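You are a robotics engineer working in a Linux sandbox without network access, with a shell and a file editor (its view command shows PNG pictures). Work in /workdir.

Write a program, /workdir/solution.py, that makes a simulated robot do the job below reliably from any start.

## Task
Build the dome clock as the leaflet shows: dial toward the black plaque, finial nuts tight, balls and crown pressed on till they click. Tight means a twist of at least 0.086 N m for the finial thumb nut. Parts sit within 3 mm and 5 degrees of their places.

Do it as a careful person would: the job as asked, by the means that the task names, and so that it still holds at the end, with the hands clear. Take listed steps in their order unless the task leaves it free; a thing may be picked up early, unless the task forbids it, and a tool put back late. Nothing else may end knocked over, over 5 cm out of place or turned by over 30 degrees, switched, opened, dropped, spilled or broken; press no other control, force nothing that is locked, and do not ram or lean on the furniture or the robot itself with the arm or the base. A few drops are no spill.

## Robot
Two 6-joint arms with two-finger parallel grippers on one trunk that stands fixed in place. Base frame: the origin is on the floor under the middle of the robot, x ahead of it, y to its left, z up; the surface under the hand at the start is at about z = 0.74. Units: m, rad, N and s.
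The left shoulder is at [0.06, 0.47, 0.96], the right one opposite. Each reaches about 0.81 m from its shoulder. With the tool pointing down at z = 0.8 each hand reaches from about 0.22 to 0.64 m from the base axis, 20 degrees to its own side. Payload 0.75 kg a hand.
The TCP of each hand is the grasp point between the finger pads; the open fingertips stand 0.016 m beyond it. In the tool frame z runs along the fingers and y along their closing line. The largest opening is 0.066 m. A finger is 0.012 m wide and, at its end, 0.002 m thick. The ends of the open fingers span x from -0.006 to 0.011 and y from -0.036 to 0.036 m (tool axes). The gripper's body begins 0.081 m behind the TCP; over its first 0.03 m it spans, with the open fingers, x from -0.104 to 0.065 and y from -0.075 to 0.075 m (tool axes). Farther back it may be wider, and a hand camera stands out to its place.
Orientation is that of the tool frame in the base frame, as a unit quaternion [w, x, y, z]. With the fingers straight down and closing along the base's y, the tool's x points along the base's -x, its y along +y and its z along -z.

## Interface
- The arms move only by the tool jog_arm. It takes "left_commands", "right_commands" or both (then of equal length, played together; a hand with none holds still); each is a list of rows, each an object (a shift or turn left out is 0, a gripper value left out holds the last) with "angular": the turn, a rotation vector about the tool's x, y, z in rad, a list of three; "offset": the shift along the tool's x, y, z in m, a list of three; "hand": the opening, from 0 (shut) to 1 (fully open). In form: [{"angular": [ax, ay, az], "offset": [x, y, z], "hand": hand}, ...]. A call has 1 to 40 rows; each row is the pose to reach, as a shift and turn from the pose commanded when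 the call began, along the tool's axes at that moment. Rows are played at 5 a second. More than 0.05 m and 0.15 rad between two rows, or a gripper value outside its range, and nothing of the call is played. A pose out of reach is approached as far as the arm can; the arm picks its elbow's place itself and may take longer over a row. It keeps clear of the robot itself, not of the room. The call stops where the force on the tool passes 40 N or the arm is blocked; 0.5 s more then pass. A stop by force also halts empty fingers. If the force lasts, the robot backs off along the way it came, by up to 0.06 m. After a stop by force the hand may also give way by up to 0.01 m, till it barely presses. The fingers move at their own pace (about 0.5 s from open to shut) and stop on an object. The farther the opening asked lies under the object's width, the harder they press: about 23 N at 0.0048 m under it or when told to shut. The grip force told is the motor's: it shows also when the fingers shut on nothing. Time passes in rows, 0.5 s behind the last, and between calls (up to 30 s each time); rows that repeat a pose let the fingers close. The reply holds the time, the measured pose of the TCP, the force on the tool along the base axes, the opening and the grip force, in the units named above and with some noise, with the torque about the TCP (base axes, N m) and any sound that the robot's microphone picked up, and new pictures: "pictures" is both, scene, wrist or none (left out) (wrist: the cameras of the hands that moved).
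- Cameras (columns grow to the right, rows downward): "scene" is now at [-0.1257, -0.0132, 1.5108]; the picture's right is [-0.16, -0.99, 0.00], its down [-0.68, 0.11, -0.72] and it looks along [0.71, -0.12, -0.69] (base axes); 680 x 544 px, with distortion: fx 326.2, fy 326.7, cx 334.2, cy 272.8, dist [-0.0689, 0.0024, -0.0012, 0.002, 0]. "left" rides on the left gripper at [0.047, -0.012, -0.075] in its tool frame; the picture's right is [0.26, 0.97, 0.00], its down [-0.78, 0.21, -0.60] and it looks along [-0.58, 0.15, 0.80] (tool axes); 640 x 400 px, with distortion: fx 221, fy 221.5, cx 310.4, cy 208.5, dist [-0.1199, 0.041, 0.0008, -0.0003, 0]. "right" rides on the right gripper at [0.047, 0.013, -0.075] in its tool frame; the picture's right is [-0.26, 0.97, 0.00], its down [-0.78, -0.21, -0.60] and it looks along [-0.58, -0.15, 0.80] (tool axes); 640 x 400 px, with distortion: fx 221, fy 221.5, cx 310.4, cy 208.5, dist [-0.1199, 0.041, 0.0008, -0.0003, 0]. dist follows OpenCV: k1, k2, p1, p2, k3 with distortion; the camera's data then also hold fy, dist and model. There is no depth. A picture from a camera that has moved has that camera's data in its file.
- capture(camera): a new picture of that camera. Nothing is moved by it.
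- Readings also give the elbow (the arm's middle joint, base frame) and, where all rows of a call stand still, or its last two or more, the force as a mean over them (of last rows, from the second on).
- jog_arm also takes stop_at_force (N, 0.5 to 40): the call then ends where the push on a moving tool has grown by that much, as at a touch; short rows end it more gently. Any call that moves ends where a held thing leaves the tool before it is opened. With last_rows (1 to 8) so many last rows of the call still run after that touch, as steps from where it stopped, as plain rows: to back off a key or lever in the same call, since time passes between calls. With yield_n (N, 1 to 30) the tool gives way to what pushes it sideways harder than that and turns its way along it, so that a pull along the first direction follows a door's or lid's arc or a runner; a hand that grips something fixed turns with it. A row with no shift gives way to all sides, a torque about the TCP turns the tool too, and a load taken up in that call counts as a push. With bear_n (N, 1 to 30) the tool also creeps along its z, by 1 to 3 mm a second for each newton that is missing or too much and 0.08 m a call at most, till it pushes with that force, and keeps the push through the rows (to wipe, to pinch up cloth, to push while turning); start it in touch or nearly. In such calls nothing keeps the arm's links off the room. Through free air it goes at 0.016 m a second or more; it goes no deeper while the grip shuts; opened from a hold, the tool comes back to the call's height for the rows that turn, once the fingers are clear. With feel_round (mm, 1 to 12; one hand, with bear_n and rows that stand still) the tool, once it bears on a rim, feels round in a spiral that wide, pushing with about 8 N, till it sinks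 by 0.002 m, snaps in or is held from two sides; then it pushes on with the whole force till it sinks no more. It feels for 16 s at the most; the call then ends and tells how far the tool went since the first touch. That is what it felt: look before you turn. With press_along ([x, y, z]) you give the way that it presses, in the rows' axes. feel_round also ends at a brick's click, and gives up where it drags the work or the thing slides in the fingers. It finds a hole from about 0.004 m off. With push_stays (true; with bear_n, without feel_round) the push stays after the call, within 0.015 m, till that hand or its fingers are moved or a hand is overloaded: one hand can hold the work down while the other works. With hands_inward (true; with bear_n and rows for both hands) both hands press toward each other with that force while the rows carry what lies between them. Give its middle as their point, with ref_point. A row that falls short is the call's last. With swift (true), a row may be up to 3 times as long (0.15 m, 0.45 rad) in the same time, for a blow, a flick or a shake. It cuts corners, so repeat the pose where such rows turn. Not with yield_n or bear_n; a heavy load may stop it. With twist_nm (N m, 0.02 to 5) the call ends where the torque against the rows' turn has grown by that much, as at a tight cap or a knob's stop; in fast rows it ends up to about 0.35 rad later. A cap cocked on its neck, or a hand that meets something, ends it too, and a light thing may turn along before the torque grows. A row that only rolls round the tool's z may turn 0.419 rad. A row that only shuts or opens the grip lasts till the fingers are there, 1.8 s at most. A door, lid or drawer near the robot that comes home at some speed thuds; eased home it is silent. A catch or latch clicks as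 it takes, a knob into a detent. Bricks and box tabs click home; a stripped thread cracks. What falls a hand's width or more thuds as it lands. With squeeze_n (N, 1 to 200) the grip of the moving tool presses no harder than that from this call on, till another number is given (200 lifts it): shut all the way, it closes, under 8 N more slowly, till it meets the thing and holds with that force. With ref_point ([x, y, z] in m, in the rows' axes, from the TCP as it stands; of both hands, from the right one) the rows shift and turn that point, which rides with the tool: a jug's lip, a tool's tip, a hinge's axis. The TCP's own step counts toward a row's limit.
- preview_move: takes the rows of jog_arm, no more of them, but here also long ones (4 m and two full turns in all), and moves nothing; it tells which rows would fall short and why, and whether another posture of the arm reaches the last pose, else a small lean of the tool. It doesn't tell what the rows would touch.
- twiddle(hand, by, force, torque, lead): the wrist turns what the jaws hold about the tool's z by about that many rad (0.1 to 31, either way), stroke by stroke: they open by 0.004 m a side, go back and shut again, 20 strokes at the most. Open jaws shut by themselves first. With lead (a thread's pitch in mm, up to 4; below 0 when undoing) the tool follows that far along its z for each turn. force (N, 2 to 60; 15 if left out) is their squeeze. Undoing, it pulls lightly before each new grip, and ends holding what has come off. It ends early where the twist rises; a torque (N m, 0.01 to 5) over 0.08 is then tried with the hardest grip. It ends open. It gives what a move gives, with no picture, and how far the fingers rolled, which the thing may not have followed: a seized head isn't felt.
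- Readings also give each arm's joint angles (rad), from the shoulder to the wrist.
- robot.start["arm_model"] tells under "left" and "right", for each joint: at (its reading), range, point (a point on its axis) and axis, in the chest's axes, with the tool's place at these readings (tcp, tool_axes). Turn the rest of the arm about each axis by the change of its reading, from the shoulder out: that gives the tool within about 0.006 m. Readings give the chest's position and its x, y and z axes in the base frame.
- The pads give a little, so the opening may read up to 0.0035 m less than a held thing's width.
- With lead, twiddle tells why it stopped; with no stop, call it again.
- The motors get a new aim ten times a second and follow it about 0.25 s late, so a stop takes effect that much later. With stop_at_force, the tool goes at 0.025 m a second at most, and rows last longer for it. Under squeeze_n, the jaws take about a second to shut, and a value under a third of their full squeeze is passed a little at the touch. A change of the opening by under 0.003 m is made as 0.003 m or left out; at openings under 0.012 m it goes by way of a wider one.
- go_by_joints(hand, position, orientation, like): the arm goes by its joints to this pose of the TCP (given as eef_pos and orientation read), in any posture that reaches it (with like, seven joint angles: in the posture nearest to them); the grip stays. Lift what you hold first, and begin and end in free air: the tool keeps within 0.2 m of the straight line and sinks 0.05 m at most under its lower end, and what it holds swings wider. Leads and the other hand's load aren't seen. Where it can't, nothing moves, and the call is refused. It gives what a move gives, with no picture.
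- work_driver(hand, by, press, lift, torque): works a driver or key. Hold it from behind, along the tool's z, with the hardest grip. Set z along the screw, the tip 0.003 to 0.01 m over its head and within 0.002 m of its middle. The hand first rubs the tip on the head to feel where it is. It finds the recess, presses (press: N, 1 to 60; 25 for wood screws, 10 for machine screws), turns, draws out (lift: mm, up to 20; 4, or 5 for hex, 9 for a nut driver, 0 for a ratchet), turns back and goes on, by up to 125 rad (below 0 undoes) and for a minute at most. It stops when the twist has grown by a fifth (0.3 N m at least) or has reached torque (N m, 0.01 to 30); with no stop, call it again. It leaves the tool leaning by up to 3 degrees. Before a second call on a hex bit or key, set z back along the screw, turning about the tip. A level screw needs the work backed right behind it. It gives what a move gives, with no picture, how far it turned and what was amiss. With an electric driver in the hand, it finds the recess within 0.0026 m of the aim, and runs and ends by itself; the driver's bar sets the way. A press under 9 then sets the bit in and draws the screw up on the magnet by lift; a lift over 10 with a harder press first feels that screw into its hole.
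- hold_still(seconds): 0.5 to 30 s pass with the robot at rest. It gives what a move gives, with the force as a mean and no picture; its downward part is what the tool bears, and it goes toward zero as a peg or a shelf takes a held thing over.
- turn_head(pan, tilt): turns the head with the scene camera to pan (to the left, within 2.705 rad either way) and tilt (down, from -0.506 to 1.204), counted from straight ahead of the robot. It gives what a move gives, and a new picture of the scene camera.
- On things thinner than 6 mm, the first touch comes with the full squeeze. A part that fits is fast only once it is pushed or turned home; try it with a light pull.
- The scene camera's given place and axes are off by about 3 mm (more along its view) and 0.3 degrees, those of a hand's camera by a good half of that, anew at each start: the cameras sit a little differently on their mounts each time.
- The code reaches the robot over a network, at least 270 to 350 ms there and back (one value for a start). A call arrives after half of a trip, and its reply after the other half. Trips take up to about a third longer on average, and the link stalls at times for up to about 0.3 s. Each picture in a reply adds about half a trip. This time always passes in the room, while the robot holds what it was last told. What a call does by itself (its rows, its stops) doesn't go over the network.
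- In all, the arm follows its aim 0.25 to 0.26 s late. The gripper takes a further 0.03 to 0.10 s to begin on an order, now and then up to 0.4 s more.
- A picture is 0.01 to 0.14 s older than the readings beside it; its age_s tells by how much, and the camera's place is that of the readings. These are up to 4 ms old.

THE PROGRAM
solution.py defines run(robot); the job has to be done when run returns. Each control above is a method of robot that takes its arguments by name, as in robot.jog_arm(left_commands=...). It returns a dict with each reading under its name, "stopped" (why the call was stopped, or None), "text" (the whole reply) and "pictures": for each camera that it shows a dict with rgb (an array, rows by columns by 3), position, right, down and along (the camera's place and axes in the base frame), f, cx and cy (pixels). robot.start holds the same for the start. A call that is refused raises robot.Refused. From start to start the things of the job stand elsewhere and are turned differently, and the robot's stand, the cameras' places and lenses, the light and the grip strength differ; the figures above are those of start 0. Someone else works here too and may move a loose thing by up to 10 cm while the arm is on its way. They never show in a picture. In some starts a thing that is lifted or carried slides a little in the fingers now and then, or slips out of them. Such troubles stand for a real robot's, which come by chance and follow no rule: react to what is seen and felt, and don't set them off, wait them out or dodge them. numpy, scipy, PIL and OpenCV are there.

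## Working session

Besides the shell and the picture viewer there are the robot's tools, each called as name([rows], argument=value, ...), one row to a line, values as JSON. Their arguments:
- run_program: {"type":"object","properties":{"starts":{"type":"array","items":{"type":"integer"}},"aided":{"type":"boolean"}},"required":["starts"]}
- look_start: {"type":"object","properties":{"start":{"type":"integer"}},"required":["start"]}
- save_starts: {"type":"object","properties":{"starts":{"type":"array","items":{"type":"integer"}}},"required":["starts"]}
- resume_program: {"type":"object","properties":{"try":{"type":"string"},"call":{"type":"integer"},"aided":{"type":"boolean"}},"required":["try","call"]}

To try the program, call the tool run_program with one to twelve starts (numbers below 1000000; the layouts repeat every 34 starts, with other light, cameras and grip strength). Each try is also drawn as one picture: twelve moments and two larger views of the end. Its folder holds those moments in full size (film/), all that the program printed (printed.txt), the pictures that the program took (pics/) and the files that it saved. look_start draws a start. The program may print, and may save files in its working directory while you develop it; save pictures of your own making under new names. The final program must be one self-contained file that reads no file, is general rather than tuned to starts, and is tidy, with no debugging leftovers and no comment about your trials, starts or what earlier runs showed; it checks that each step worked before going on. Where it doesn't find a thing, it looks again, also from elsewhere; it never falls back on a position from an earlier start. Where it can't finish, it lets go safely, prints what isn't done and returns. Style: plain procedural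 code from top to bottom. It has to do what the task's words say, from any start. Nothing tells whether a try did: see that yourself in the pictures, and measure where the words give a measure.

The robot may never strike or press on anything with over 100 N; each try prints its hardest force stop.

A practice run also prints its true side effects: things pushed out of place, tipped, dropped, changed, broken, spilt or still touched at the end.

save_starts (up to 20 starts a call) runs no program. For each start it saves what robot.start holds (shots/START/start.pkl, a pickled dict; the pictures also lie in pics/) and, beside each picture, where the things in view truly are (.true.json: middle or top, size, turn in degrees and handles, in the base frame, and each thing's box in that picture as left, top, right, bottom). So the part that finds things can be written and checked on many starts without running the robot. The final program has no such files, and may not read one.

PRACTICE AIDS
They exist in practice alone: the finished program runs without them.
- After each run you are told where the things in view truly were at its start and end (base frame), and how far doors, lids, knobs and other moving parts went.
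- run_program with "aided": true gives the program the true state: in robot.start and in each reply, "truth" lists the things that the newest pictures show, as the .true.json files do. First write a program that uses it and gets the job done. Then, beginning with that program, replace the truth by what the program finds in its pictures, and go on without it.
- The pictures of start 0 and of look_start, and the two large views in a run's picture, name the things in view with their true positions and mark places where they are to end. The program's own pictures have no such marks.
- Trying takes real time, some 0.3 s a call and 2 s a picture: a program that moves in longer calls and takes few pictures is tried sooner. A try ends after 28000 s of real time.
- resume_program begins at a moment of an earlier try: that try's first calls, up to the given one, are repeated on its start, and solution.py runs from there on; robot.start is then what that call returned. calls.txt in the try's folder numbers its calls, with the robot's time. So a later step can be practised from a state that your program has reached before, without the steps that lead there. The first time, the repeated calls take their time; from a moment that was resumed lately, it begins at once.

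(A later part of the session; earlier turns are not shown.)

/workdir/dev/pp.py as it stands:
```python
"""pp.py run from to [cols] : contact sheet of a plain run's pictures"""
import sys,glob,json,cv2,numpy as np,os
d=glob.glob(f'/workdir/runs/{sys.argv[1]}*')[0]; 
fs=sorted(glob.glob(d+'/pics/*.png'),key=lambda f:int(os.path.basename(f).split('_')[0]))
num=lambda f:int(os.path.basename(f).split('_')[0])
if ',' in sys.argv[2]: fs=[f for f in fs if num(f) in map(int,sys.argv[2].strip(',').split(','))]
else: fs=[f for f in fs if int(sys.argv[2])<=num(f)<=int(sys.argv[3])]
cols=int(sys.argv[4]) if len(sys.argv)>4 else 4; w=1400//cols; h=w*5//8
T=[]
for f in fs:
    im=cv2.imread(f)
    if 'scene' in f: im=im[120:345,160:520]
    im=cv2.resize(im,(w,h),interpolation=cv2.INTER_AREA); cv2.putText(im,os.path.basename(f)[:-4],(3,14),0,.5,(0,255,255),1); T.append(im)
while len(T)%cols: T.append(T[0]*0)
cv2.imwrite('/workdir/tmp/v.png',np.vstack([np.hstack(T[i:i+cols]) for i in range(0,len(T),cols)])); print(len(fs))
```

run_program(starts=[460,461,462,463,464,465,466,467,468,469,470,471])

```text
start 460: the program ran to its end; ended at 2544 s after 1347 calls; force stops 0; side effects: none; picture: runs/054_start460/film.png
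truly, at the start (base frame, m): clock base middle [0.465, -0.077, 0.796], turned -162.0 degrees; pendulum middle [0.557, 0.23, 0.772], turned -126.0 degrees; clock pillar middle [0.403, 0.36, 0.783], turned -90.0 degrees; clock pillar middle [0.404, 0.304, 0.783], turned -90.0 degrees; clock platform middle [0.461, 0.326, 0.766], turned -90.0 degrees; clock movement middle [0.313, -0.365, 0.776], turned 149.0 degrees; glass dome middle [0.501, -0.303, 0.851], turned 124.0 degrees; pendulum ball middle [0.425, 0.447, 0.749], turned 54.0 degrees; pendulum ball middle [0.445, 0.058, 0.749], turned 163.0 degrees; pendulum ball middle [0.332, 0.103, 0.749], turned 83.0 degrees; pendulum ball middle [0.259, 0.11, 0.749], turned -46.0 degrees; finial thumb nut middle [0.302, 0.055, 0.748], turned 100.0 degrees; finial thumb nut middle [0.384, 0.079, 0.748], turned -169.0 degrees; clock crown middle [0.21, 0.013, 0.748], turned 134.0 degrees; crown block middle [0.31, -0.29, 0.749], turned -90.0 degrees; clock parts board middle [0.404, 0.275, 0.751], turned -90.0 degrees
truly, at the end (base frame, m): clock base middle [0.312, -0.021, 0.796], turned -106.0 degrees; pendulum middle [0.314, -0.021, 0.8], turned 164.0 degrees; clock pillar middle [0.3, -0.069, 0.803], turned -151.0 degrees; clock pillar middle [0.326, 0.025, 0.803], turned -151.0 degrees; clock platform middle [0.313, -0.022, 0.844], turned -107.0 degrees; clock movement middle [0.311, -0.022, 0.878], turned -107.0 degrees; glass dome middle [0.314, -0.021, 0.871], turned 168.0 degrees; pendulum ball middle [0.335, -0.009, 0.796], turned 126.0 degrees; pendulum ball middle [0.292, -0.034, 0.796], turned 31.0 degrees; pendulum ball middle [0.301, 0.0, 0.796], turned -168.0 degrees; pendulum ball middle [0.326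, -0.043, 0.796], turned -6.0 degrees; finial thumb nut middle [0.299, -0.068, 0.856], turned -67.0 degrees; finial thumb nut middle [0.327, 0.026, 0.856], turned 16.0 degrees; clock crown middle [0.313, -0.023, 0.922], turned 61.0 degrees; crown block middle [0.31, -0.29, 0.749], turned -90.0 degrees
At the balls: the ball slipped from the fingers.
The clock is built.

start 461: the program ran to its end; ended at 2356 s after 1264 calls; force stops 0; side effects: none; picture: runs/054_start461/film.png
truly, at the start (base frame, m): clock base middle [0.414, 0.081, 0.796], turned 6.0 degrees; pendulum middle [0.255, 0.14, 0.772], turned 179.0 degrees; clock pillar middle [0.4, 0.4, 0.783], turned -90.0 degrees; clock pillar middle [0.4, 0.344, 0.783], turned -90.0 degrees; clock platform middle [0.458, 0.365, 0.766], turned -90.0 degrees; clock movement middle [0.383, -0.049, 0.776], turned -176.0 degrees; glass dome middle [0.516, -0.284, 0.851], turned -66.0 degrees; pendulum ball middle [0.591, 0.262, 0.749], turned -54.0 degrees; pendulum ball middle [0.4, 0.55, 0.749], turned 174.0 degrees; pendulum ball middle [0.268, 0.257, 0.749], turned 163.0 degrees; pendulum ball middle [0.349, -0.11, 0.749], turned -10.0 degrees; finial thumb nut middle [0.272, -0.047, 0.748], turned -42.0 degrees; finial thumb nut middle [0.234, -0.103, 0.748], turned 61.0 degrees; clock crown middle [0.511, -0.114, 0.748], turned -175.0 degrees; crown block middle [0.31, -0.24, 0.749], turned -90.0 degrees; clock parts board middle [0.4, 0.315, 0.751], turned -90.0 degrees
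truly, at the end (base frame, m): clock base middle [0.288, 0.068, 0.796], turned 4.0 degrees; pendulum middle [0.288, 0.069, 0.8], turned 94.0 degrees; clock pillar middle [0.337, 0.072, 0.803], turned -133.0 degrees; clock pillar middle [0.24, 0.066, 0.803], turned -86.0 degrees; clock platform middle [0.289, 0.069, 0.844], turned 4.0 degrees; clock movement middle [0.29, 0.068, 0.878], turned 4.0 degrees; glass dome middle [0.29, 0.069, 0.871], turned -17.0 degrees; pendulum ball middle [0.269, 0.085, 0.796], turned -98.0 degrees; pendulum ball middle [0.307, 0.052, 0.796], turned -162.0 degrees; pendulum ball middle [0.304, 0.088, 0.796], turned -70.0 degrees; pendulum ball middle [0.272, 0.05, 0.796], turned -65.0 degrees; finial thumb nut middle [0.24, 0.065, 0.856], turned -156.0 degrees; finial thumb nut middle [0.337, 0.072, 0.856], turned -105.0 degrees; clock crown middle [0.289, 0.07, 0.922], turned -123.0 degrees; clock parts board middle [0.399, 0.315, 0.751], turned -90.0 degrees; crown block middle [0.31, -0.24, 0.749], turned -90.0 degrees
At the nuts: the robot's body is in the way of the left arm.
The clock is built.

start 462: the program ran to its end; ended at 2330 s after 1286 calls; force stops 0; side effects: none; picture: runs/054_start462/film.png
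truly, at the start (base frame, m): clock base middle [0.528, 0.095, 0.796], turned 77.0 degrees; pendulum middle [0.338, 0.124, 0.772], turned 88.0 degrees; clock pillar middle [0.432, 0.519, 0.783], turned -102.0 degrees; clock pillar middle [0.421, 0.465, 0.783], turned -102.0 degrees; clock platform middle [0.482, 0.473, 0.766], turned -102.0 degrees; clock movement middle [0.362, -0.063, 0.776], turned -96.0 degrees; glass dome middle [0.437, -0.343, 0.851], turned 114.0 degrees; pendulum ball middle [0.576, 0.369, 0.749], turned -145.0 degrees; pendulum ball middle [0.252, 0.353, 0.749], turned -121.0 degrees; pendulum ball middle [0.278, 0.425, 0.749], turned 29.0 degrees; pendulum ball middle [0.398, 0.213, 0.749], turned 3.0 degrees; finial thumb nut middle [0.435, -0.158, 0.748], turned -52.0 degrees; finial thumb nut middle [0.246, 0.119, 0.748], turned 141.0 degrees; clock crown middle [0.313, 0.189, 0.748], turned -32.0 degrees; clock parts board middle [0.415, 0.436, 0.751], turned -102.0 degrees; crown block middle [0.31, -0.14, 0.749], turned -90.0 degrees
truly, at the end (base frame, m): clock base middle [0.313, 0.008, 0.796], turned 96.0 degrees; pendulum middle [0.312, 0.008, 0.8], turned 96.0 degrees; clock pillar middle [0.317, -0.04, 0.803], turned -157.0 degrees; clock pillar middle [0.306, 0.057, 0.803], turned -142.0 degrees; clock platform middle [0.312, 0.009, 0.844], turned 96.0 degrees; clock movement middle [0.314, 0.009, 0.878], turned 96.0 degrees; glass dome middle [0.312, 0.01, 0.871], turned 150.0 degrees; pendulum ball middle [0.328, 0.028, 0.796], turned 61.0 degrees; pendulum ball middle [0.332, -0.008, 0.796], turned 3.0 degrees; pendulum ball middle [0.296, -0.011, 0.796], turned -145.0 degrees; pendulum ball middle [0.293, 0.024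, 0.796], turned 132.0 degrees; finial thumb nut middle [0.306, 0.057, 0.856], turned 141.0 degrees; finial thumb nut middle [0.317, -0.04, 0.856], turned 43.0 degrees; clock crown middle [0.312, 0.009, 0.922], turned 150.0 degrees; clock parts board middle [0.414, 0.436, 0.751], turned -102.0 degrees
At the platform: the platform is not where it was.
At the nuts: the nut is not where it was.
The clock is built.

start 463: the program ran to its end; ended at 2753 s after 1432 calls; force stops 0; side effects: none; picture: runs/054_start463/film.png
truly, at the start (base frame, m): clock base middle [0.497, 0.124, 0.796], turned 170.0 degrees; pendulum middle [0.456, 0.641, 0.772], turned -165.0 degrees; clock pillar middle [0.4, 0.5, 0.783], turned -90.0 degrees; clock pillar middle [0.4, 0.444, 0.783], turned -90.0 degrees; clock platform middle [0.458, 0.465, 0.766], turned -90.0 degrees; clock movement middle [0.32, 0.197, 0.776], turned -164.0 degrees; glass dome middle [0.317, -0.292, 0.851], turned 94.0 degrees; pendulum ball middle [0.585, 0.365, 0.749], turned -168.0 degrees; pendulum ball middle [0.338, 0.406, 0.757], turned 22.0 degrees; pendulum ball middle [0.301, 0.138, 0.749], turned -27.0 degrees; pendulum ball middle [0.417, 0.262, 0.749], turned 150.0 degrees; finial thumb nut middle [0.5, -0.003, 0.748], turned 71.0 degrees; finial thumb nut middle [0.254, 0.111, 0.748], turned 10.0 degrees; clock crown middle [0.371, -0.139, 0.748], turned 18.0 degrees; crown block middle [0.31, -0.14, 0.749], turned -90.0 degrees; clock parts board middle [0.4, 0.415, 0.751], turned -90.0 degrees
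truly, at the end (base frame, m): clock base middle [0.299, -0.017, 0.796], turned 137.0 degrees; pendulum middle [0.298, -0.018, 0.8], turned 48.0 degrees; clock pillar middle [0.333, -0.052, 0.803], turned -146.0 degrees; clock pillar middle [0.262, 0.016, 0.803], turned 168.0 degrees; clock platform middle [0.299, -0.018, 0.844], turned -43.0 degrees; clock movement middle [0.3, -0.016, 0.878], turned 136.0 degrees; glass dome middle [0.298, -0.017, 0.871], turned 126.0 degrees; pendulum ball middle [0.273, -0.019, 0.796], turned -62.0 degrees; pendulum ball middle [0.323, -0.017, 0.796], turned 74.0 degrees; pendulum ball middle [0.297, 0.007, 0.796], turned 157.0 degrees; pendulum ball middle [0.299, -0.043, 0.796], turned 151.0 degrees; finial thumb nut middle [0.334, -0.051, 0.856], turned 161.0 degrees; finial thumb nut middle [0.262, 0.015, 0.856], turned 47.0 degrees; clock crown middle [0.299, -0.018, 0.922], turned -153.0 degrees; clock parts board middle [0.402, 0.419, 0.751], turned -90.0 degrees
At the platform: the platform slipped from the fingers.
At the platform: the platform slipped from the fingers.
At the dome: the dome slipped from the fingers.
The clock is built.

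start 464: the program ran to its end; ended at 2332 s after 1250 calls; force stops 0; side effects: none; picture: runs/054_start464/film.png
truly, at the start (base frame, m): clock base middle [0.525, 0.079, 0.796], turned 91.0 degrees; pendulum middle [0.51, 0.515, 0.772], turned -116.0 degrees; clock pillar middle [0.462, 0.379, 0.783], turned -86.0 degrees; clock pillar middle [0.466, 0.323, 0.783], turned -86.0 degrees; clock platform middle [0.522, 0.348, 0.766], turned -86.0 degrees; clock movement middle [0.299, -0.097, 0.776], turned -72.0 degrees; glass dome middle [0.525, -0.299, 0.851], turned -119.0 degrees; pendulum ball middle [0.277, 0.262, 0.749], turned 18.0 degrees; pendulum ball middle [0.307, 0.127, 0.749], turned -35.0 degrees; pendulum ball middle [0.23, 0.12, 0.749], turned -25.0 degrees; pendulum ball middle [0.379, -0.11, 0.749], turned 75.0 degrees; finial thumb nut middle [0.553, -0.161, 0.748], turned 5.0 degrees; finial thumb nut middle [0.344, -0.026, 0.748], turned -12.0 degrees; clock crown middle [0.448, -0.044, 0.748], turned 111.0 degrees; clock parts board middle [0.468, 0.294, 0.751], turned -86.0 degrees; crown block middle [0.31, -0.24, 0.749], turned -90.0 degrees
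truly, at the end (base frame, m): clock base middle [0.301, 0.001, 0.796], turned 109.0 degrees; pendulum middle [0.3, 0.0, 0.8], turned -163.0 degrees; clock pillar middle [0.316, -0.046, 0.803], turned -128.0 degrees; clock pillar middle [0.285, 0.047, 0.803], turned -114.0 degrees; clock platform middle [0.3, 0.0, 0.844], turned -71.0 degrees; clock movement middle [0.302, 0.002, 0.878], turned 109.0 degrees; glass dome middle [0.3, 0.002, 0.871], turned -70.0 degrees; pendulum ball middle [0.322, -0.011, 0.796], turned -147.0 degrees; pendulum ball middle [0.312, 0.022, 0.796], turned -29.0 degrees; pendulum ball middle [0.278, 0.012, 0.796], turned -126.0 degrees; pendulum ball middle [0.288, -0.022, 0.796], turned -86.0 degrees; finial thumb nut middle [0.284, 0.047, 0.856], turned -125.0 degrees; finial thumb nut middle [0.316, -0.046, 0.856], turned 83.0 degrees; clock crown middle [0.3, 0.001, 0.922], turned 178.0 degrees; crown block middle [0.31, -0.24, 0.749], turned -90.0 degrees
The clock is built.

start 465: the program ran to its end; ended at 2900 s after 1503 calls; force stops 0; side effects: none; picture: runs/054_start465/film.png
truly, at the start (base frame, m): clock base middle [0.487, -0.009, 0.796], turned 167.0 degrees; pendulum middle [0.456, 0.186, 0.772], turned 38.0 degrees; clock pillar middle [0.443, 0.438, 0.783], turned -90.0 degrees; clock pillar middle [0.443, 0.382, 0.783], turned -90.0 degrees; clock platform middle [0.501, 0.403, 0.766], turned -90.0 degrees; clock movement middle [0.308, 0.179, 0.776], turned -118.0 degrees; glass dome middle [0.525, -0.282, 0.851], turned 106.0 degrees; pendulum ball middle [0.592, 0.322, 0.749], turned 92.0 degrees; pendulum ball middle [0.412, 0.114, 0.749], turned 64.0 degrees; pendulum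 ball middle [0.569, 0.403, 0.749], turned -142.0 degrees; pendulum ball middle [0.393, 0.194, 0.749], turned -158.0 degrees; finial thumb nut middle [0.533, -0.148, 0.748], turned 123.0 degrees; finial thumb nut middle [0.341, 0.099, 0.748], turned -159.0 degrees; clock crown middle [0.29, -0.218, 0.748], turned -58.0 degrees; clock parts board middle [0.443, 0.353, 0.751], turned -90.0 degrees; crown block middle [0.36, -0.24, 0.749], turned -90.0 degrees
truly, at the end (base frame, m): clock base middle [0.333, -0.011, 0.796], turned 82.0 degrees; pendulum middle [0.332, -0.011, 0.8], turned -8.0 degrees; clock pillar middle [0.324, -0.059, 0.803], turned -158.0 degrees; clock pillar middle [0.338, 0.037, 0.803], turned -128.0 degrees; clock platform middle [0.331, -0.01, 0.844], turned 82.0 degrees; clock movement middle [0.334, -0.011, 0.878], turned 82.0 degrees; glass dome middle [0.331, -0.011, 0.871], turned 113.0 degrees; pendulum ball middle [0.312, -0.027, 0.796], turned 42.0 degrees; pendulum ball middle [0.317, 0.008, 0.796], turned 148.0 degrees; pendulum ball middle [0.347, -0.031, 0.796], turned -149.0 degrees; finial thumb nut middle [0.325, -0.06, 0.856], turned 135.0 degrees; finial thumb nut middle [0.338, 0.037, 0.856], turned 33.0 degrees; clock crown middle [0.332, -0.01, 0.922], turned -133.0 degrees; crown block middle [0.36, -0.24, 0.749], turned -90.0 degrees
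At the balls: the ball is not where it was.
At the balls: the ball slipped from the fingers.
The clock is built.

start 466: the program ran to its end; ended at 2478 s after 1336 calls; force stops 0; side effects: none; picture: runs/054_start466/film.png
truly, at the start (base frame, m): clock base middle [0.591, 0.093, 0.796], turned -52.0 degrees; pendulum middle [0.391, 0.567, 0.772], turned -160.0 degrees; clock pillar middle [0.5, 0.45, 0.783], turned -90.0 degrees; clock pillar middle [0.5, 0.394, 0.783], turned -90.0 degrees; clock platform middle [0.558, 0.415, 0.766], turned -90.0 degrees; clock movement middle [0.362, 0.076, 0.776], turned 77.0 degrees; glass dome middle [0.633, -0.314, 0.851], turned 34.0 degrees; pendulum ball middle [0.623, 0.332, 0.749], turned 3.0 degrees; pendulum ball middle [0.343, 0.383, 0.749], turned -148.0 degrees; pendulum ball middle [0.35, 0.332, 0.749], turned -8.0 degrees; pendulum ball middle [0.424, 0.052, 0.749], turned -174.0 degrees; finial thumb nut middle [0.396, -0.264, 0.748], turned -31.0 degrees; finial thumb nut middle [0.473, -0.102, 0.748], turned 66.0 degrees; clock crown middle [0.63, -0.07, 0.748], turned -140.0 degrees; clock parts board middle [0.5, 0.365, 0.751], turned -90.0 degrees; crown block middle [0.41, -0.19, 0.749], turned -90.0 degrees
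truly, at the end (base frame, m): clock base middle [0.386, -0.014, 0.796], turned -59.0 degrees; pendulum middle [0.387, -0.013, 0.8], turned 121.0 degrees; clock pillar middle [0.412, -0.055, 0.803], turned 121.0 degrees; clock pillar middle [0.362, 0.03, 0.803], turned -134.0 degrees; clock platform middle [0.388, -0.014, 0.844], turned 120.0 degrees; clock movement middle [0.386, -0.015, 0.878], turned -59.0 degrees; glass dome middle [0.387, -0.013, 0.871], turned 79.0 degrees; pendulum ball middle [0.411, -0.019, 0.796], turned -30.0 degrees; pendulum ball middle [0.363, -0.007, 0.796], turned 68.0 degrees; pendulum ball middle [0.393, 0.012, 0.796], turned 69.0 degrees; pendulum ball middle [0.381, -0.037, 0.796], turned -178.0 degrees; finial thumb nut middle [0.412, -0.055, 0.856], turned 151.0 degrees; finial thumb nut middle [0.362, 0.029, 0.856], turned -144.0 degrees; clock crown middle [0.388, -0.014, 0.922], turned -113.0 degrees
The clock is built.

start 467: the program ran to its end; ended at 2222 s after 1257 calls; force stops 0; side effects: none; picture: runs/054_start467/film.png
truly, at the start (base frame, m): clock base middle [0.491, -0.057, 0.796], turned -153.0 degrees; pendulum middle [0.277, 0.326, 0.772], turned -94.0 degrees; clock pillar middle [0.44, 0.328, 0.783], turned -62.0 degrees; clock pillar middle [0.466, 0.279, 0.783], turned -62.0 degrees; clock platform middle [0.507, 0.325, 0.766], turned -62.0 degrees; clock movement middle [0.325, -0.186, 0.776], turned 44.0 degrees; glass dome middle [0.555, -0.46, 0.851], turned 149.0 degrees; pendulum ball middle [0.351, -0.011, 0.749], turned 78.0 degrees; pendulum ball middle [0.546, 0.099, 0.75], turned 0.0 degrees; pendulum ball middle [0.316, 0.215, 0.749], turned -165.0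 degrees; pendulum ball middle [0.354, 0.074, 0.749], turned -54.0 degrees; finial thumb nut middle [0.281, 0.033, 0.748], turned 113.0 degrees; finial thumb nut middle [0.645, -0.24, 0.748], turned 44.0 degrees; clock crown middle [0.276, -0.396, 0.748], turned -72.0 degrees; clock parts board middle [0.479, 0.253, 0.751], turned -62.0 degrees; crown block middle [0.31, -0.34, 0.749], turned -90.0 degrees
truly, at the end (base frame, m): clock base middle [0.289, 0.026, 0.796], turned -137.0 degrees; pendulum middle [0.29, 0.025, 0.8], turned -138.0 degrees; clock pillar middle [0.253, -0.009, 0.803], turned -100.0 degrees; clock pillar middle [0.326, 0.059, 0.803], turned -79.0 degrees; clock platform middle [0.289, 0.026, 0.844], turned -137.0 degrees; clock movement middle [0.288, 0.026, 0.878], turned -137.0 degrees; glass dome middle [0.29, 0.025, 0.871], turned -152.0 degrees; pendulum ball middle [0.315, 0.024, 0.796], turned 151.0 degrees; pendulum ball middle [0.265, 0.026, 0.796], turned 41.0 degrees; pendulum ball middle [0.288, 0.0, 0.796], turned -31.0 degrees; pendulum ball middle [0.291, 0.05, 0.796], turned -70.0 degrees; finial thumb nut middle [0.254, -0.008, 0.856], turned -95.0 degrees; finial thumb nut middle [0.326, 0.059, 0.856], turned 162.0 degrees; clock crown middle [0.289, 0.025, 0.922], turned -73.0 degrees; crown block middle [0.31, -0.34, 0.749], turned -90.0 degrees
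The clock is built.

start 468: the program ran to its end; ended at 3522 s after 1543 calls; force stops 0; side effects: none; picture: runs/054_start468/film.png
truly, at the start (base frame, m): clock base middle [0.572, 0.181, 0.796], turned -16.0 degrees; pendulum middle [0.367, 0.211, 0.772], turned -113.0 degrees; clock pillar middle [0.45, 0.5, 0.783], turned -90.0 degrees; clock pillar middle [0.45, 0.444, 0.783], turned -90.0 degrees; clock platform middle [0.508, 0.465, 0.766], turned -90.0 degrees; clock movement middle [0.335, 0.012, 0.776], turned 158.0 degrees; glass dome middle [0.628, -0.136, 0.851], turned -161.0 degrees; pendulum ball middle [0.316, 0.504, 0.749], turned -31.0 degrees; pendulum ball middle [0.663, 0.328, 0.749], turned 180.0 degrees; pendulum ball middle [0.306, 0.29, 0.749], turned -5.0 degrees; pendulum ball middle [0.576, 0.401, 0.749], turned 161.0 degrees; finial thumb nut middle [0.297, 0.195, 0.748], turned -7.0 degrees; finial thumb nut middle [0.389, -0.264, 0.748], turned -84.0 degrees; clock crown middle [0.309, 0.112, 0.748], turned -132.0 degrees; crown block middle [0.36, -0.14, 0.749], turned -90.0 degrees; clock parts board middle [0.45, 0.415, 0.751], turned -90.0 degrees
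truly, at the end (base frame, m): clock base middle [0.325, 0.0, 0.796], turned -80.0 degrees; pendulum middle [0.326, 0.0, 0.8], turned -170.0 degrees; clock pillar middle [0.335, -0.048, 0.803], turned 69.0 degrees; clock pillar middle [0.317, 0.048, 0.803], turned -127.0 degrees; clock platform middle [0.326, 0.0, 0.836], turned 101.0 degrees; clock movement middle [0.49, -0.283, 0.776], turned 120.0 degrees; glass dome middle [0.628, -0.136, 0.851], turned -161.0 degrees; pendulum ball middle [0.312, -0.02, 0.796], turned -14.0 degrees; pendulum ball middle [0.346, -0.014, 0.796], turned 144.0 degrees; pendulum ball middle [0.305, 0.014, 0.796], turned -115.0 degrees; pendulum ball middle [0.34, 0.021, 0.796], turned 83.0 degrees; finial thumb nut middle [0.297, 0.195, 0.748], turned -7.0 degrees; finial thumb nut middle [0.389, -0.264, 0.748], turned -84.0 degrees; clock crown middle [0.442, 0.115, 0.748], turned -132.0 degrees; clock parts board middle [0.45, 0.415, 0.751], turned -90.0 degrees
At the pillars: the pillar slipped from the fingers.
At the platform: the platform slipped from the fingers.
At the platform: the platform slipped from the fingers.
At the platform: the platform doesn't show on the base as it should.
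At the platform: the platform doesn't show on the base as it should.
At the platform: the platform doesn't show on the base as it should.
At the platform: the platform doesn't show on the base as it should.
At the platform: the platform is not to be found.
At the platform: the platform is not to be found.
At the platform: the platform is not to be found.
At the platform: the platform is not to be found.
Not done: the platform, the nuts, the movement, the crown, the dome, clearing the hands

start 469: the program ran to its end; ended at 2827 s after 1462 calls; force stops 0; side effects: none; picture: runs/054_start469/film.png
truly, at the start (base frame, m): clock base middle [0.348, 0.027, 0.796], turned -18.0 degrees; pendulum middle [0.263, 0.277, 0.772], turned -4.0 degrees; clock pillar middle [0.4, 0.35, 0.783], turned -90.0 degrees; clock pillar middle [0.4, 0.294, 0.783], turned -90.0 degrees; clock platform middle [0.458, 0.315, 0.766], turned -90.0 degrees; clock movement middle [0.51, -0.098, 0.776], turned 176.0 degrees; glass dome middle [0.512, -0.336, 0.851], turned -164.0 degrees; pendulum ball middle [0.533, 0.319, 0.749], turned 66.0 degrees; pendulum ball middle [0.613, 0.105, 0.749], turned -21.0 degrees; pendulum ball middle [0.254, 0.429, 0.749], turned 73.0 degrees; pendulum ball middle [0.569, 0.149, 0.749], turned -72.0 degrees; finial thumb nut middle [0.218, 0.063, 0.748], turned 2.0 degrees; finial thumb nut middle [0.297, -0.401, 0.748], turned -69.0 degrees; clock crown middle [0.486, -0.045, 0.748], turned -166.0 degrees; clock parts board middle [0.4, 0.265, 0.751], turned -90.0 degrees; crown block middle [0.31, -0.29, 0.749], turned -90.0 degrees
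truly, at the end (base frame, m): clock base middle [0.309, -0.042, 0.796], turned -11.0 degrees; pendulum middle [0.309, -0.042, 0.8], turned 79.0 degrees; clock pillar middle [0.357, -0.05, 0.803], turned 5.0 degrees; clock pillar middle [0.261, -0.032, 0.803], turned -116.0 degrees; clock platform middle [0.309, -0.042, 0.844], turned -11.0 degrees; clock movement middle [0.308, -0.044, 0.878], turned -10.0 degrees; glass dome middle [0.31, -0.042, 0.871], turned -115.0 degrees; pendulum ball middle [0.33, -0.028, 0.796], turned 19.0 degrees; pendulum ball middle [0.323, -0.063, 0.796], turned -2.0 degrees; pendulum ball middle [0.289, -0.056, 0.796], turned -101.0 degrees; pendulum ball middle [0.295, -0.021, 0.796], turned -103.0 degrees; finial thumb nut middle [0.358, -0.051, 0.856], turned 133.0 degrees; finial thumb nut middle [0.261, -0.032, 0.856], turned -63.0 degrees; clock crown middle [0.308, -0.042, 0.922], turned 175.0 degrees; crown block middle [0.31, -0.29, 0.749], turned -90.0 degrees
The clock is built.

start 470: the program ran to its end; ended at 2460 s after 1361 calls; force stops 0; side effects: none; picture: runs/054_start470/film.png
truly, at the start (base frame, m): clock base middle [0.472, -0.036, 0.796], turned -85.0 degrees; pendulum middle [0.637, 0.042, 0.772], turned -71.0 degrees; clock pillar middle [0.519, 0.323, 0.783], turned -107.0 degrees; clock pillar middle [0.503, 0.27, 0.783], turned -107.0 degrees; clock platform middle [0.565, 0.273, 0.766], turned -107.0 degrees; clock movement middle [0.617, -0.092, 0.776], turned 143.0 degrees; glass dome middle [0.524, -0.275, 0.851], turned 58.0 degrees; pendulum ball middle [0.313, -0.069, 0.749], turned -78.0 degrees; pendulum ball middle [0.321, 0.068, 0.749], turned 134.0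 degrees; pendulum ball middle [0.35, 0.185, 0.749], turned 178.0 degrees; pendulum ball middle [0.294, 0.153, 0.749], turned -68.0 degrees; finial thumb nut middle [0.351, 0.0, 0.748], turned 171.0 degrees; finial thumb nut middle [0.369, -0.22, 0.748], turned -87.0 degrees; clock crown middle [0.361, -0.435, 0.748], turned -76.0 degrees; clock parts board middle [0.495, 0.242, 0.751], turned -107.0 degrees; crown block middle [0.36, -0.34, 0.749], turned -90.0 degrees
truly, at the end (base frame, m): clock base middle [0.326, 0.011, 0.796], turned -79.0 degrees; pendulum middle [0.327, 0.011, 0.8], turned -169.0 degrees; clock pillar middle [0.337, -0.037, 0.803], turned -141.0 degrees; clock pillar middle [0.319, 0.059, 0.803], turned -122.0 degrees; clock platform middle [0.327, 0.011, 0.844], turned -80.0 degrees; clock movement middle [0.325, 0.012, 0.878], turned -80.0 degrees; glass dome middle [0.327, 0.013, 0.871], turned 98.0 degrees; pendulum ball middle [0.313, -0.009, 0.796], turned 104.0 degrees; pendulum ball middle [0.341, 0.032, 0.796], turned 175.0 degrees; pendulum ball middle [0.306, 0.025, 0.796], turned 101.0 degrees; finial thumb nut middle [0.336, -0.037, 0.856], turned -141.0 degrees; finial thumb nut middle [0.318, 0.059, 0.856], turned -117.0 degrees; clock crown middle [0.327, 0.012, 0.922], turned -77.0 degrees; crown block middle [0.36, -0.34, 0.749], turned -90.0 degrees
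At the platform: the platform is not where it was.
The clock is built.

start 471: the program ran to its end; ended at 2108 s after 1161 calls; force stops 0; side effects: none; picture: runs/054_start471/film.png
truly, at the start (base frame, m): clock base middle [0.318, 0.016, 0.796], turned -80.0 degrees; pendulum middle [0.569, 0.225, 0.772], turned -27.0 degrees; clock pillar middle [0.407, 0.4, 0.783], turned -94.0 degrees; clock pillar middle [0.403, 0.345, 0.783], turned -94.0 degrees; clock platform middle [0.462, 0.361, 0.766], turned -94.0 degrees; clock movement middle [0.267, -0.157, 0.776], turned -3.0 degrees; glass dome middle [0.525, -0.314, 0.851], turned 59.0 degrees; pendulum ball middle [0.553, 0.321, 0.749], turned 120.0 degrees; pendulum ball middle [0.57, 0.11, 0.749], turned 117.0 degrees; pendulum ball middle [0.249, 0.169, 0.749], turned -124.0 degrees; pendulum ball middle [0.499, 0.0, 0.749], turned -4.0 degrees; finial thumb nut middle [0.389, -0.221, 0.748], turned 103.0 degrees; finial thumb nut middle [0.488, -0.119, 0.748], turned -78.0 degrees; clock crown middle [0.444, -0.096, 0.748], turned -113.0 degrees; clock parts board middle [0.401, 0.316, 0.751], turned -94.0 degrees; crown block middle [0.31, -0.24, 0.749], turned -90.0 degrees
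truly, at the end (base frame, m): clock base middle [0.319, 0.026, 0.796], turned -76.0 degrees; pendulum middle [0.32, 0.026, 0.8], turned -78.0 degrees; clock pillar middle [0.332, -0.022, 0.803], turned -142.0 degrees; clock pillar middle [0.308, 0.074, 0.803], turned -136.0 degrees; clock platform middle [0.32, 0.026, 0.844], turned -77.0 degrees; clock movement middle [0.318, 0.025, 0.878], turned -77.0 degrees; glass dome middle [0.32, 0.027, 0.871], turned 101.0 degrees; pendulum ball middle [0.307, 0.005, 0.796], turned 150.0 degrees; pendulum ball middle [0.334, 0.047, 0.796], turned -6.0 degrees; pendulum ball middle [0.299, 0.04, 0.796], turned 53.0 degrees; pendulum ball middle [0.341, 0.013, 0.796], turned 51.0 degrees; finial thumb nut middle [0.332, -0.022, 0.856], turned -89.0 degrees; finial thumb nut middle [0.308, 0.073, 0.856], turned -15.0 degrees; clock crown middle [0.32, 0.026, 0.922], turned -67.0 degrees; crown block middle [0.31, -0.24, 0.749], turned -90.0 degrees; clock parts board middle [0.4, 0.316, 0.751], turned -94.0 degrees
At the nuts: the nut slipped from the fingers.
The clock is built.
```

```bash
cd /workdir; cat src/c_parts.py | sed -n 1,100p; ls runs/054_start468/pics | grep png | awk -F_ '$1>680 && $1<1100' | sort -n | tr '\n' ' '; python dev/pp.py 054_start468 760 1000 7
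```

```text
# ---------------------------------------------------------------- the parts (origin: the middle of the underside)

BASE_RADIUS = 0.079
ROD = 49.0
ROD_TOP = 113.0
DECK = 27.7
SOCKET_TOP = 39.5
PIN_CIRCLE = 25.0


def finger_pieces(side):
    tip = [[x, side * y, 16] for x in (0, 9.5) for y in (-0.5, 2.5)]
    root = [[x, side * y, z] for x, z in ((-22, -56), (15, -42)) for y in (6, 27)]
    bulge = [[x, side * y, z] for x, z in ((16, -38), (28, -47), (28, -57), (22, -62), (-20, -62)) for y in (6.5, 27.5)]
    return [MM * np.array(tip + root, float), MM * np.array(bulge, float),
            box_piece((-14, 19), (side * 7, side * 27), (-82, -58))]


def pendulum_pieces():
    pieces = [turned_piece([(3.6, 0), (3.6, 14)], sides=12), turned_piece([(8, 14), (8, 19), (3.2, 22.5)], sides=16),
              turned_piece([(3.1, 22), (3.1, 46)], sides=12), turned_piece([(5.5, 46), (5.5, 64)], sides=16)]
    arm = [box_piece((0, PIN_CIRCLE), (-3.3, 3.3), (14.3, 17.3)),
           turned_piece([(6, 14), (6, 17.3)], (PIN_CIRCLE, 0), 16),
           turned_piece([(1.9, 17), (1.9, 24)], (PIN_CIRCLE, 0), 8)]
    return pieces + [piece @ rot_z((45 + 90 * k) * DEG).T for k in range(4) for piece in arm]


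def pair_of_pins(radius, low, high, spacing):
    return [turned_piece([(radius, low), (radius, high)], (side * spacing, 0), 12) for side in (-1, 1)]


def skin_of(pieces):
    """Points all over the pieces' faces, closer together on small pieces."""
    clouds = []
    for cloud in pieces:
        spacing = np.clip(np.ptp(cloud, axis=0).min() / 8, 0.002, 0.007)
        spacing = max(spacing, np.sort(np.ptp(cloud, axis=0))[1] / 30)
        points = []
        for triangle in cloud[ConvexHull(cloud).simplices]:
            count = int(np.linalg.norm(triangle - np.roll(triangle, 1, 0), axis=1).max() / spacing) + 1
            a, b = np.triu_indices(count + 1)
            points.append(np.c_[a, b - a, count - b] / count @ triangle)
        points = np.vstack(points)
        clouds.append(points[np.unique(np.round(points / spacing), axis=0, return_index=True)[1]])
    return np.vstack(clouds)


def kind_of(features, hidden=(), turns=0):
    """A kind of thing: the bodies whose edges show (with their colour), further solid pieces, and its symmetry."""
    pieces = [piece for body, _ in features for piece in body] + list(hidden)
    return {"features": [(body_of(*body), stuff) for body, stuff in features], "solid": body_of(*pieces),
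            "skin": skin_of(pieces), "hull": block_of(np.vstack(pieces)), "turns": turns}


DISC = [turned_piece([(77, 0), (77, 12.5), (72, 19.5)], sides=64),
        turned_piece([(62, 19), (62, 25), (60, DECK)], sides=64)]
PLAQUE = box_piece((-19.5, 19.5), (-78.7, -74), (2, 13))
DIAL = turned_piece([(31, 14), (31, 18.4)], sides=48) @ rot_x(90 * DEG).T + [0, 0, 35.5 * MM]
KINDS = {
    "base": kind_of([(DISC, "brass"), (pair_of_pins(2, ROD_TOP - 14, ROD_TOP, ROD), "pale")],
                    [PLAQUE, turned_piece([(8.7, DECK), (8.7, SOCKET_TOP)])] + pair_of_pins(2, DECK, ROD_TOP, ROD),
                    turns=1),
    "pendulum": kind_of([(pendulum_pieces(), "brass")], turns=4),
    "ball": kind_of([([turned_piece([(10.3 * np.cos(a), 8.4 + 10.3 * np.sin(a))
                                     for a in np.linspace(-0.95, 1.45, 12)])], "brass")]),
    "pillar": kind_of([([turned_piece([(6.7, 0), (6.7, 70)]), turned_piece([(8.5, 0), (8.5, 4.5)]),
                         turned_piece([(8.5, 65.5), (8.5, 70)])], "brass")]),
    "platform": kind_of([([box_piece((-58, 58), (-14.3, 14.3), (0, 3))], "brass"),
                         (pair_of_pins(2.5, 3, 13, 14), "pale")], turns=2),
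    "nut": kind_of([([turned_piece([(8, 0), (8, 13.5), (4, 16.3)]),
                      turned_piece([(4, 16.3), (5.2, 19.3), (5.2, 20.6), (1, 28)], sides=16)], "brass")]),
    "movement": kind_of([([box_piece((-24, 24), (-14, 14), (0, 60.5)), DIAL,
                           turned_piece([(7.2, 60), (7.2, 72)])], "works")], turns=1),
    "crown": kind_of([([turned_piece([(2.5, 0), (2.5, 9)], sides=12),
                        turned_piece([(5.6, 8.6), (5.6, 9.6), (3.8, 11.4)], sides=16),
                        turned_piece([(3.8, 11.4), (8.4, 15.3), (8.4, 24.7), (2.3, 26.8)]),
                        turned_piece([(2.3, 26.8), (2.9, 30.5), (0.4, 34)], sides=12)], "brass")]),
    "dome": kind_of([([turned_piece([(12, 208), (12, 219.7), (9.7, 222)]), turned_piece([(7.2, 199.8), (7.2, 208)]),
                       turned_piece([(15.7, 195.8), (13.5, 199.8)])], "brass")],
                    [turned_piece([(67, 0)] + [(67 * np.cos(a), 132 + 67 * np.sin(a))
                                               for a in np.linspace(0, 1.4, 7)])]),
    "board": kind_of([([box_piece((-115, 115), (-85, 85), (0, 8))], "wood")],
                     [box_piece((x - 4, x + 4), (33, 82), (8, 20)) for x in (-85, -15)]
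                     + [turned_piece([(2, 8), (2, 15)], (x, -60), 8) for x in (-85, -28, 28)]
                     + [turned_piece([(11, 8), (11, 22)], (59, 33), 12)], turns=1),
    "block": kind_of([([box_piece((-25, 25), (-25, 25), (0, 18.6))], "wood")], turns=4),
}
FIXTURES = ("board", "block")
FINGER = {side: body_of(*finger_pieces(side)) for side in (-1, 1)}
PALM = [block_of(box_piece((-34, 30), (-76, 76), (-112, -81))), block_of(box_piece((0, 66), (-38, 38), (-125, -69))),
        block_of(box_piece((-105, 0), (-45, 45), (-165, -81))), block_of(box_piece((-45, 45), (-55, 55), (-230, -110)))]
PLATE = body_of(box_piece((30, 171), (-700, 700), (795, 855)))  # the robot's stand, in the base frame
HAND_BOX = box_piece((-105, 66), (-76, 76), (-230, 16))
FINGER_BLOCKS = {side: [block_of(piece) for piece in finger_pieces(side)] for side in (-1, 1)}


def outer_body(kind):
    return KINDS[kind]["features"][0][0]
681_left.png 683_left.png 686_right.png 688_right.png 690_right.png 693_left.png 696_left.png 699_left.png 712_left.png 714_left.png 717_right.png 719_right.png 721_right.png 724_left.png 726_scene.png 728_left.png 730_left.png 733_left.png 741_left.png 743_left.png 745_left.png 764_left.png 766_left.png 770_left.png 778_left.png 784_scene.png 787_left.png 790_left.png 793_right.png 796_right.png 799_left.png 801_left.png 803_left.png 808_right.png 813_left.png 816_left.png 818_left.png 821_left.png 829_left.png 833_left.png 835_left.png 855_left.png 857_left.png 860_right.png 863_right.png 866_left.png 868_left.png 871_left.png 879_left.png 885_scene.png 888_left.png 891_left.png 894_right.png 897_right.png 900_left.png 902_left.png 904_left.png 906_left.png 908_left.png 911_left.png 913_left.png 917_right.png 921_right.png 924_left.png 926_left.png 929_left.png 937_left.png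 943_scene.png 946_left.png 949_left.png 952_right.png 955_right.png 958_left.png 960_left.png 962_left.png 966_left.png 968_left.png 970_left.png 973_right.png 976_left.png 978_left.png 981_left.png 984_right.png 987_left.png 989_left.png 992_left.png 995_right.png 998_left.png 1001_right.png 1003_right.png 1006_left.png 1008_left.png 1010_left.png 1013_right.png 1017_left.png 1019_left.png 1021_left.png 1024_left.png 1027_right.png 1030_right.png 1033_left.png 1035_left.png 1038_left.png 1046_left.png 1048_left.png 1050_left.png 1067_left.png 1070_right.png 1072_right.png 1075_left.png 67
```

View /workdir/tmp/v.png

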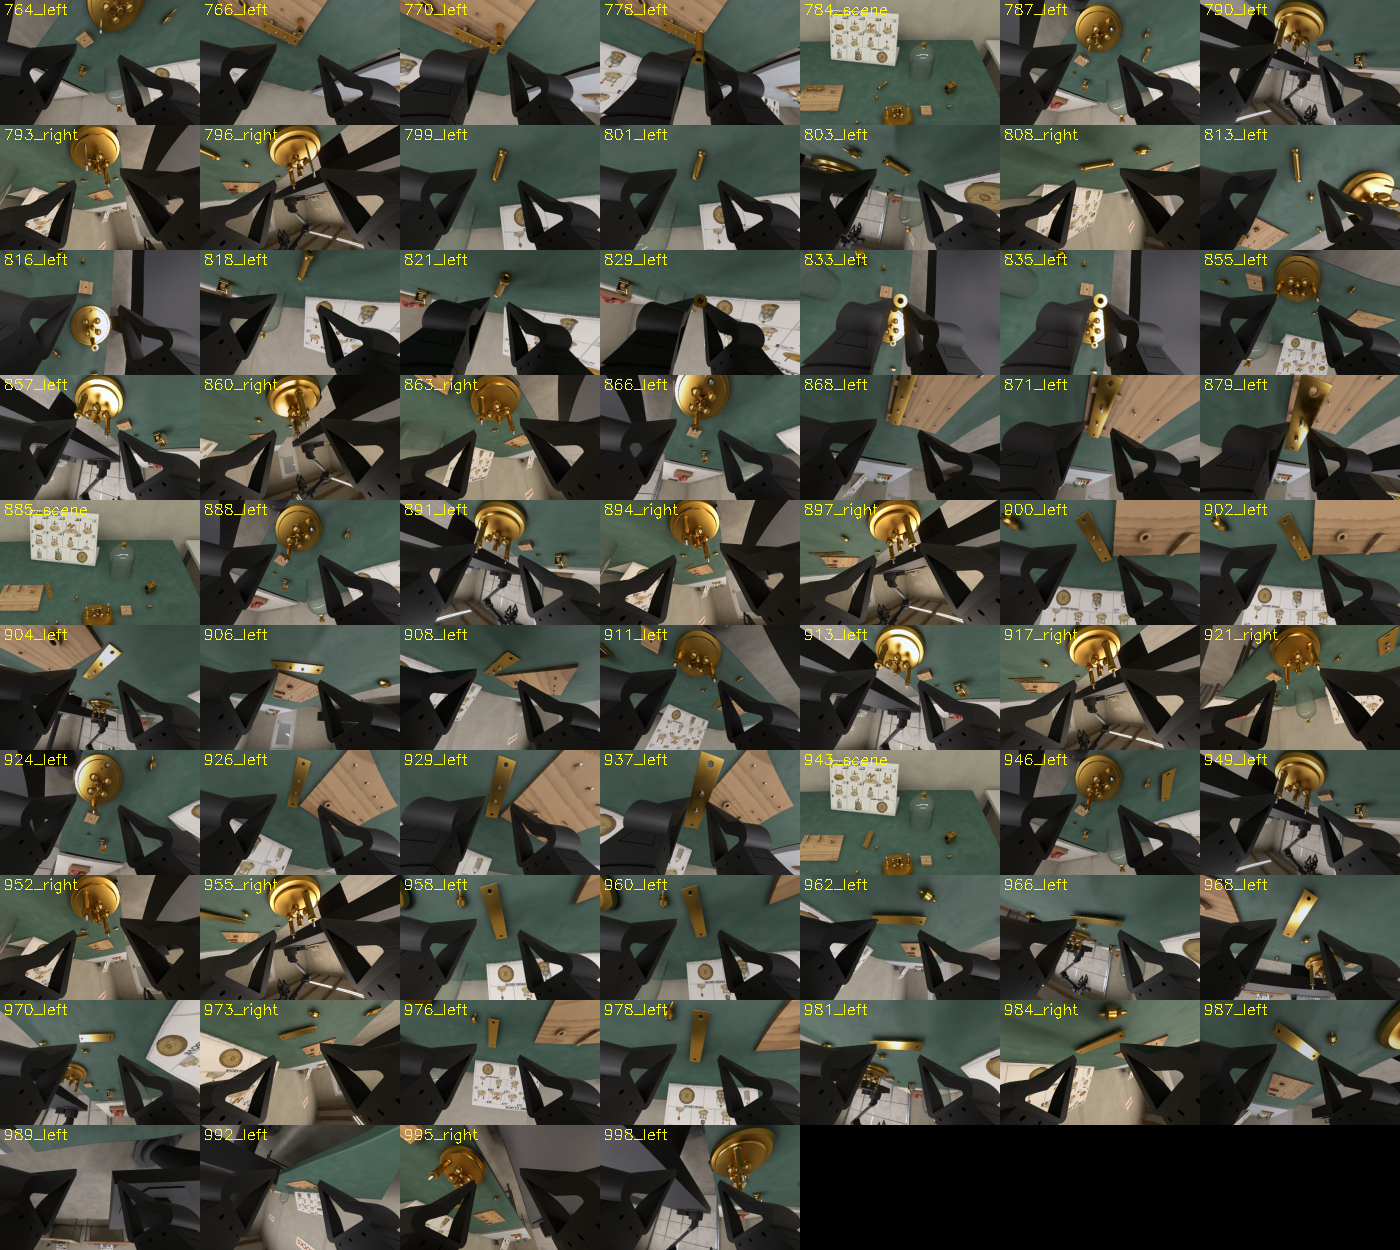

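```bash
cd /workdir; cmp solution.py tmp/S_054.py && echo same; wc -l solution.py; cat tmp/balls.py; ls; ls -d */054* 054* 2>/dev/null | head -30
```

```text
same
3242 solution.py
import sys,glob,cv2,numpy as np,os,json
T=[]
for s,(x,y) in {452:(.327,.009),453:(.33,.004),455:(.332,.005),457:(.303,-.008),458:(.304,-.003)}.items():
    d=f'/workdir/runs/053_start{s}'
    fs=sorted(glob.glob(d+'/pics/*.png'),key=lambda f:int(os.path.basename(f).split('_')[0]))
    c=[]
    for f in fs[-60:-14]:
        if 'scene' in f: continue
        j=json.load(open(f[:-3]+'json')); j=j.get('camera',j) if isinstance(j.get('camera',None),dict) else j
        p=np.array([x,y,.796])-j['position']; v=np.array([j['right'],j['down'],j['along']])@p
        if v[2]<=0: continue
        u=v[:2]/v[2]; r2=u@u; u=u*(1-.12*r2+.041*r2*r2)*221+[310,208]
        if 70<u[0]<570 and 45<u[1]<200 and np.linalg.norm(p)<.27: c.append((f,u,-p[2]/np.linalg.norm(p)))
    c=sorted(c,key=lambda t:t[2])[:4]
    for f,u,_ in c+c[:1]*(4-len(c)):
        im=cv2.getRectSubPix(cv2.imread(f),(130,100),(float(u[0]),float(u[1]))); im=cv2.resize(im,(325,250),interpolation=cv2.INTER_CUBIC)
        cv2.putText(im,f'{s} '+os.path.basename(f)[:-4],(3,16),0,.55,(0,255,255),1); T.append(im)
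cv2.imwrite('/workdir/tmp/v.png',np.vstack([np.hstack(T[i:i+4]) for i in range(0,len(T),4)]))
dev
pics
runs
shots
solution.py
src
start0
tmp
runs/054_start460
runs/054_start461
runs/054_start462
runs/054_start463
runs/054_start464
runs/054_start465
runs/054_start466
runs/054_start467
runs/054_start468
runs/054_start469
runs/054_start470
runs/054_start471
```

```bash
cd /workdir; sed -e 's/{452:.*}.items/{465:(.333,-.011),470:(.326,.011)}.items/' -e 's/053_start/054_start/' tmp/balls.py > tmp/balls2.py; python tmp/balls2.py; ls runs/054_start465 runs/054_start470; tail -n 15 runs/054_start465/printed.txt; tail -n 15 runs/054_start470/printed.txt
```

```text
runs/054_start465:
calls.txt
film
film.png
pics
printed.txt
solution.py

runs/054_start470:
calls.txt
film
film.png
pics
printed.txt
solution.py
At the balls: the ball is not where it was.
At the balls: the ball slipped from the fingers.
The clock is built.
At the platform: the platform is not where it was.
The clock is built.
```

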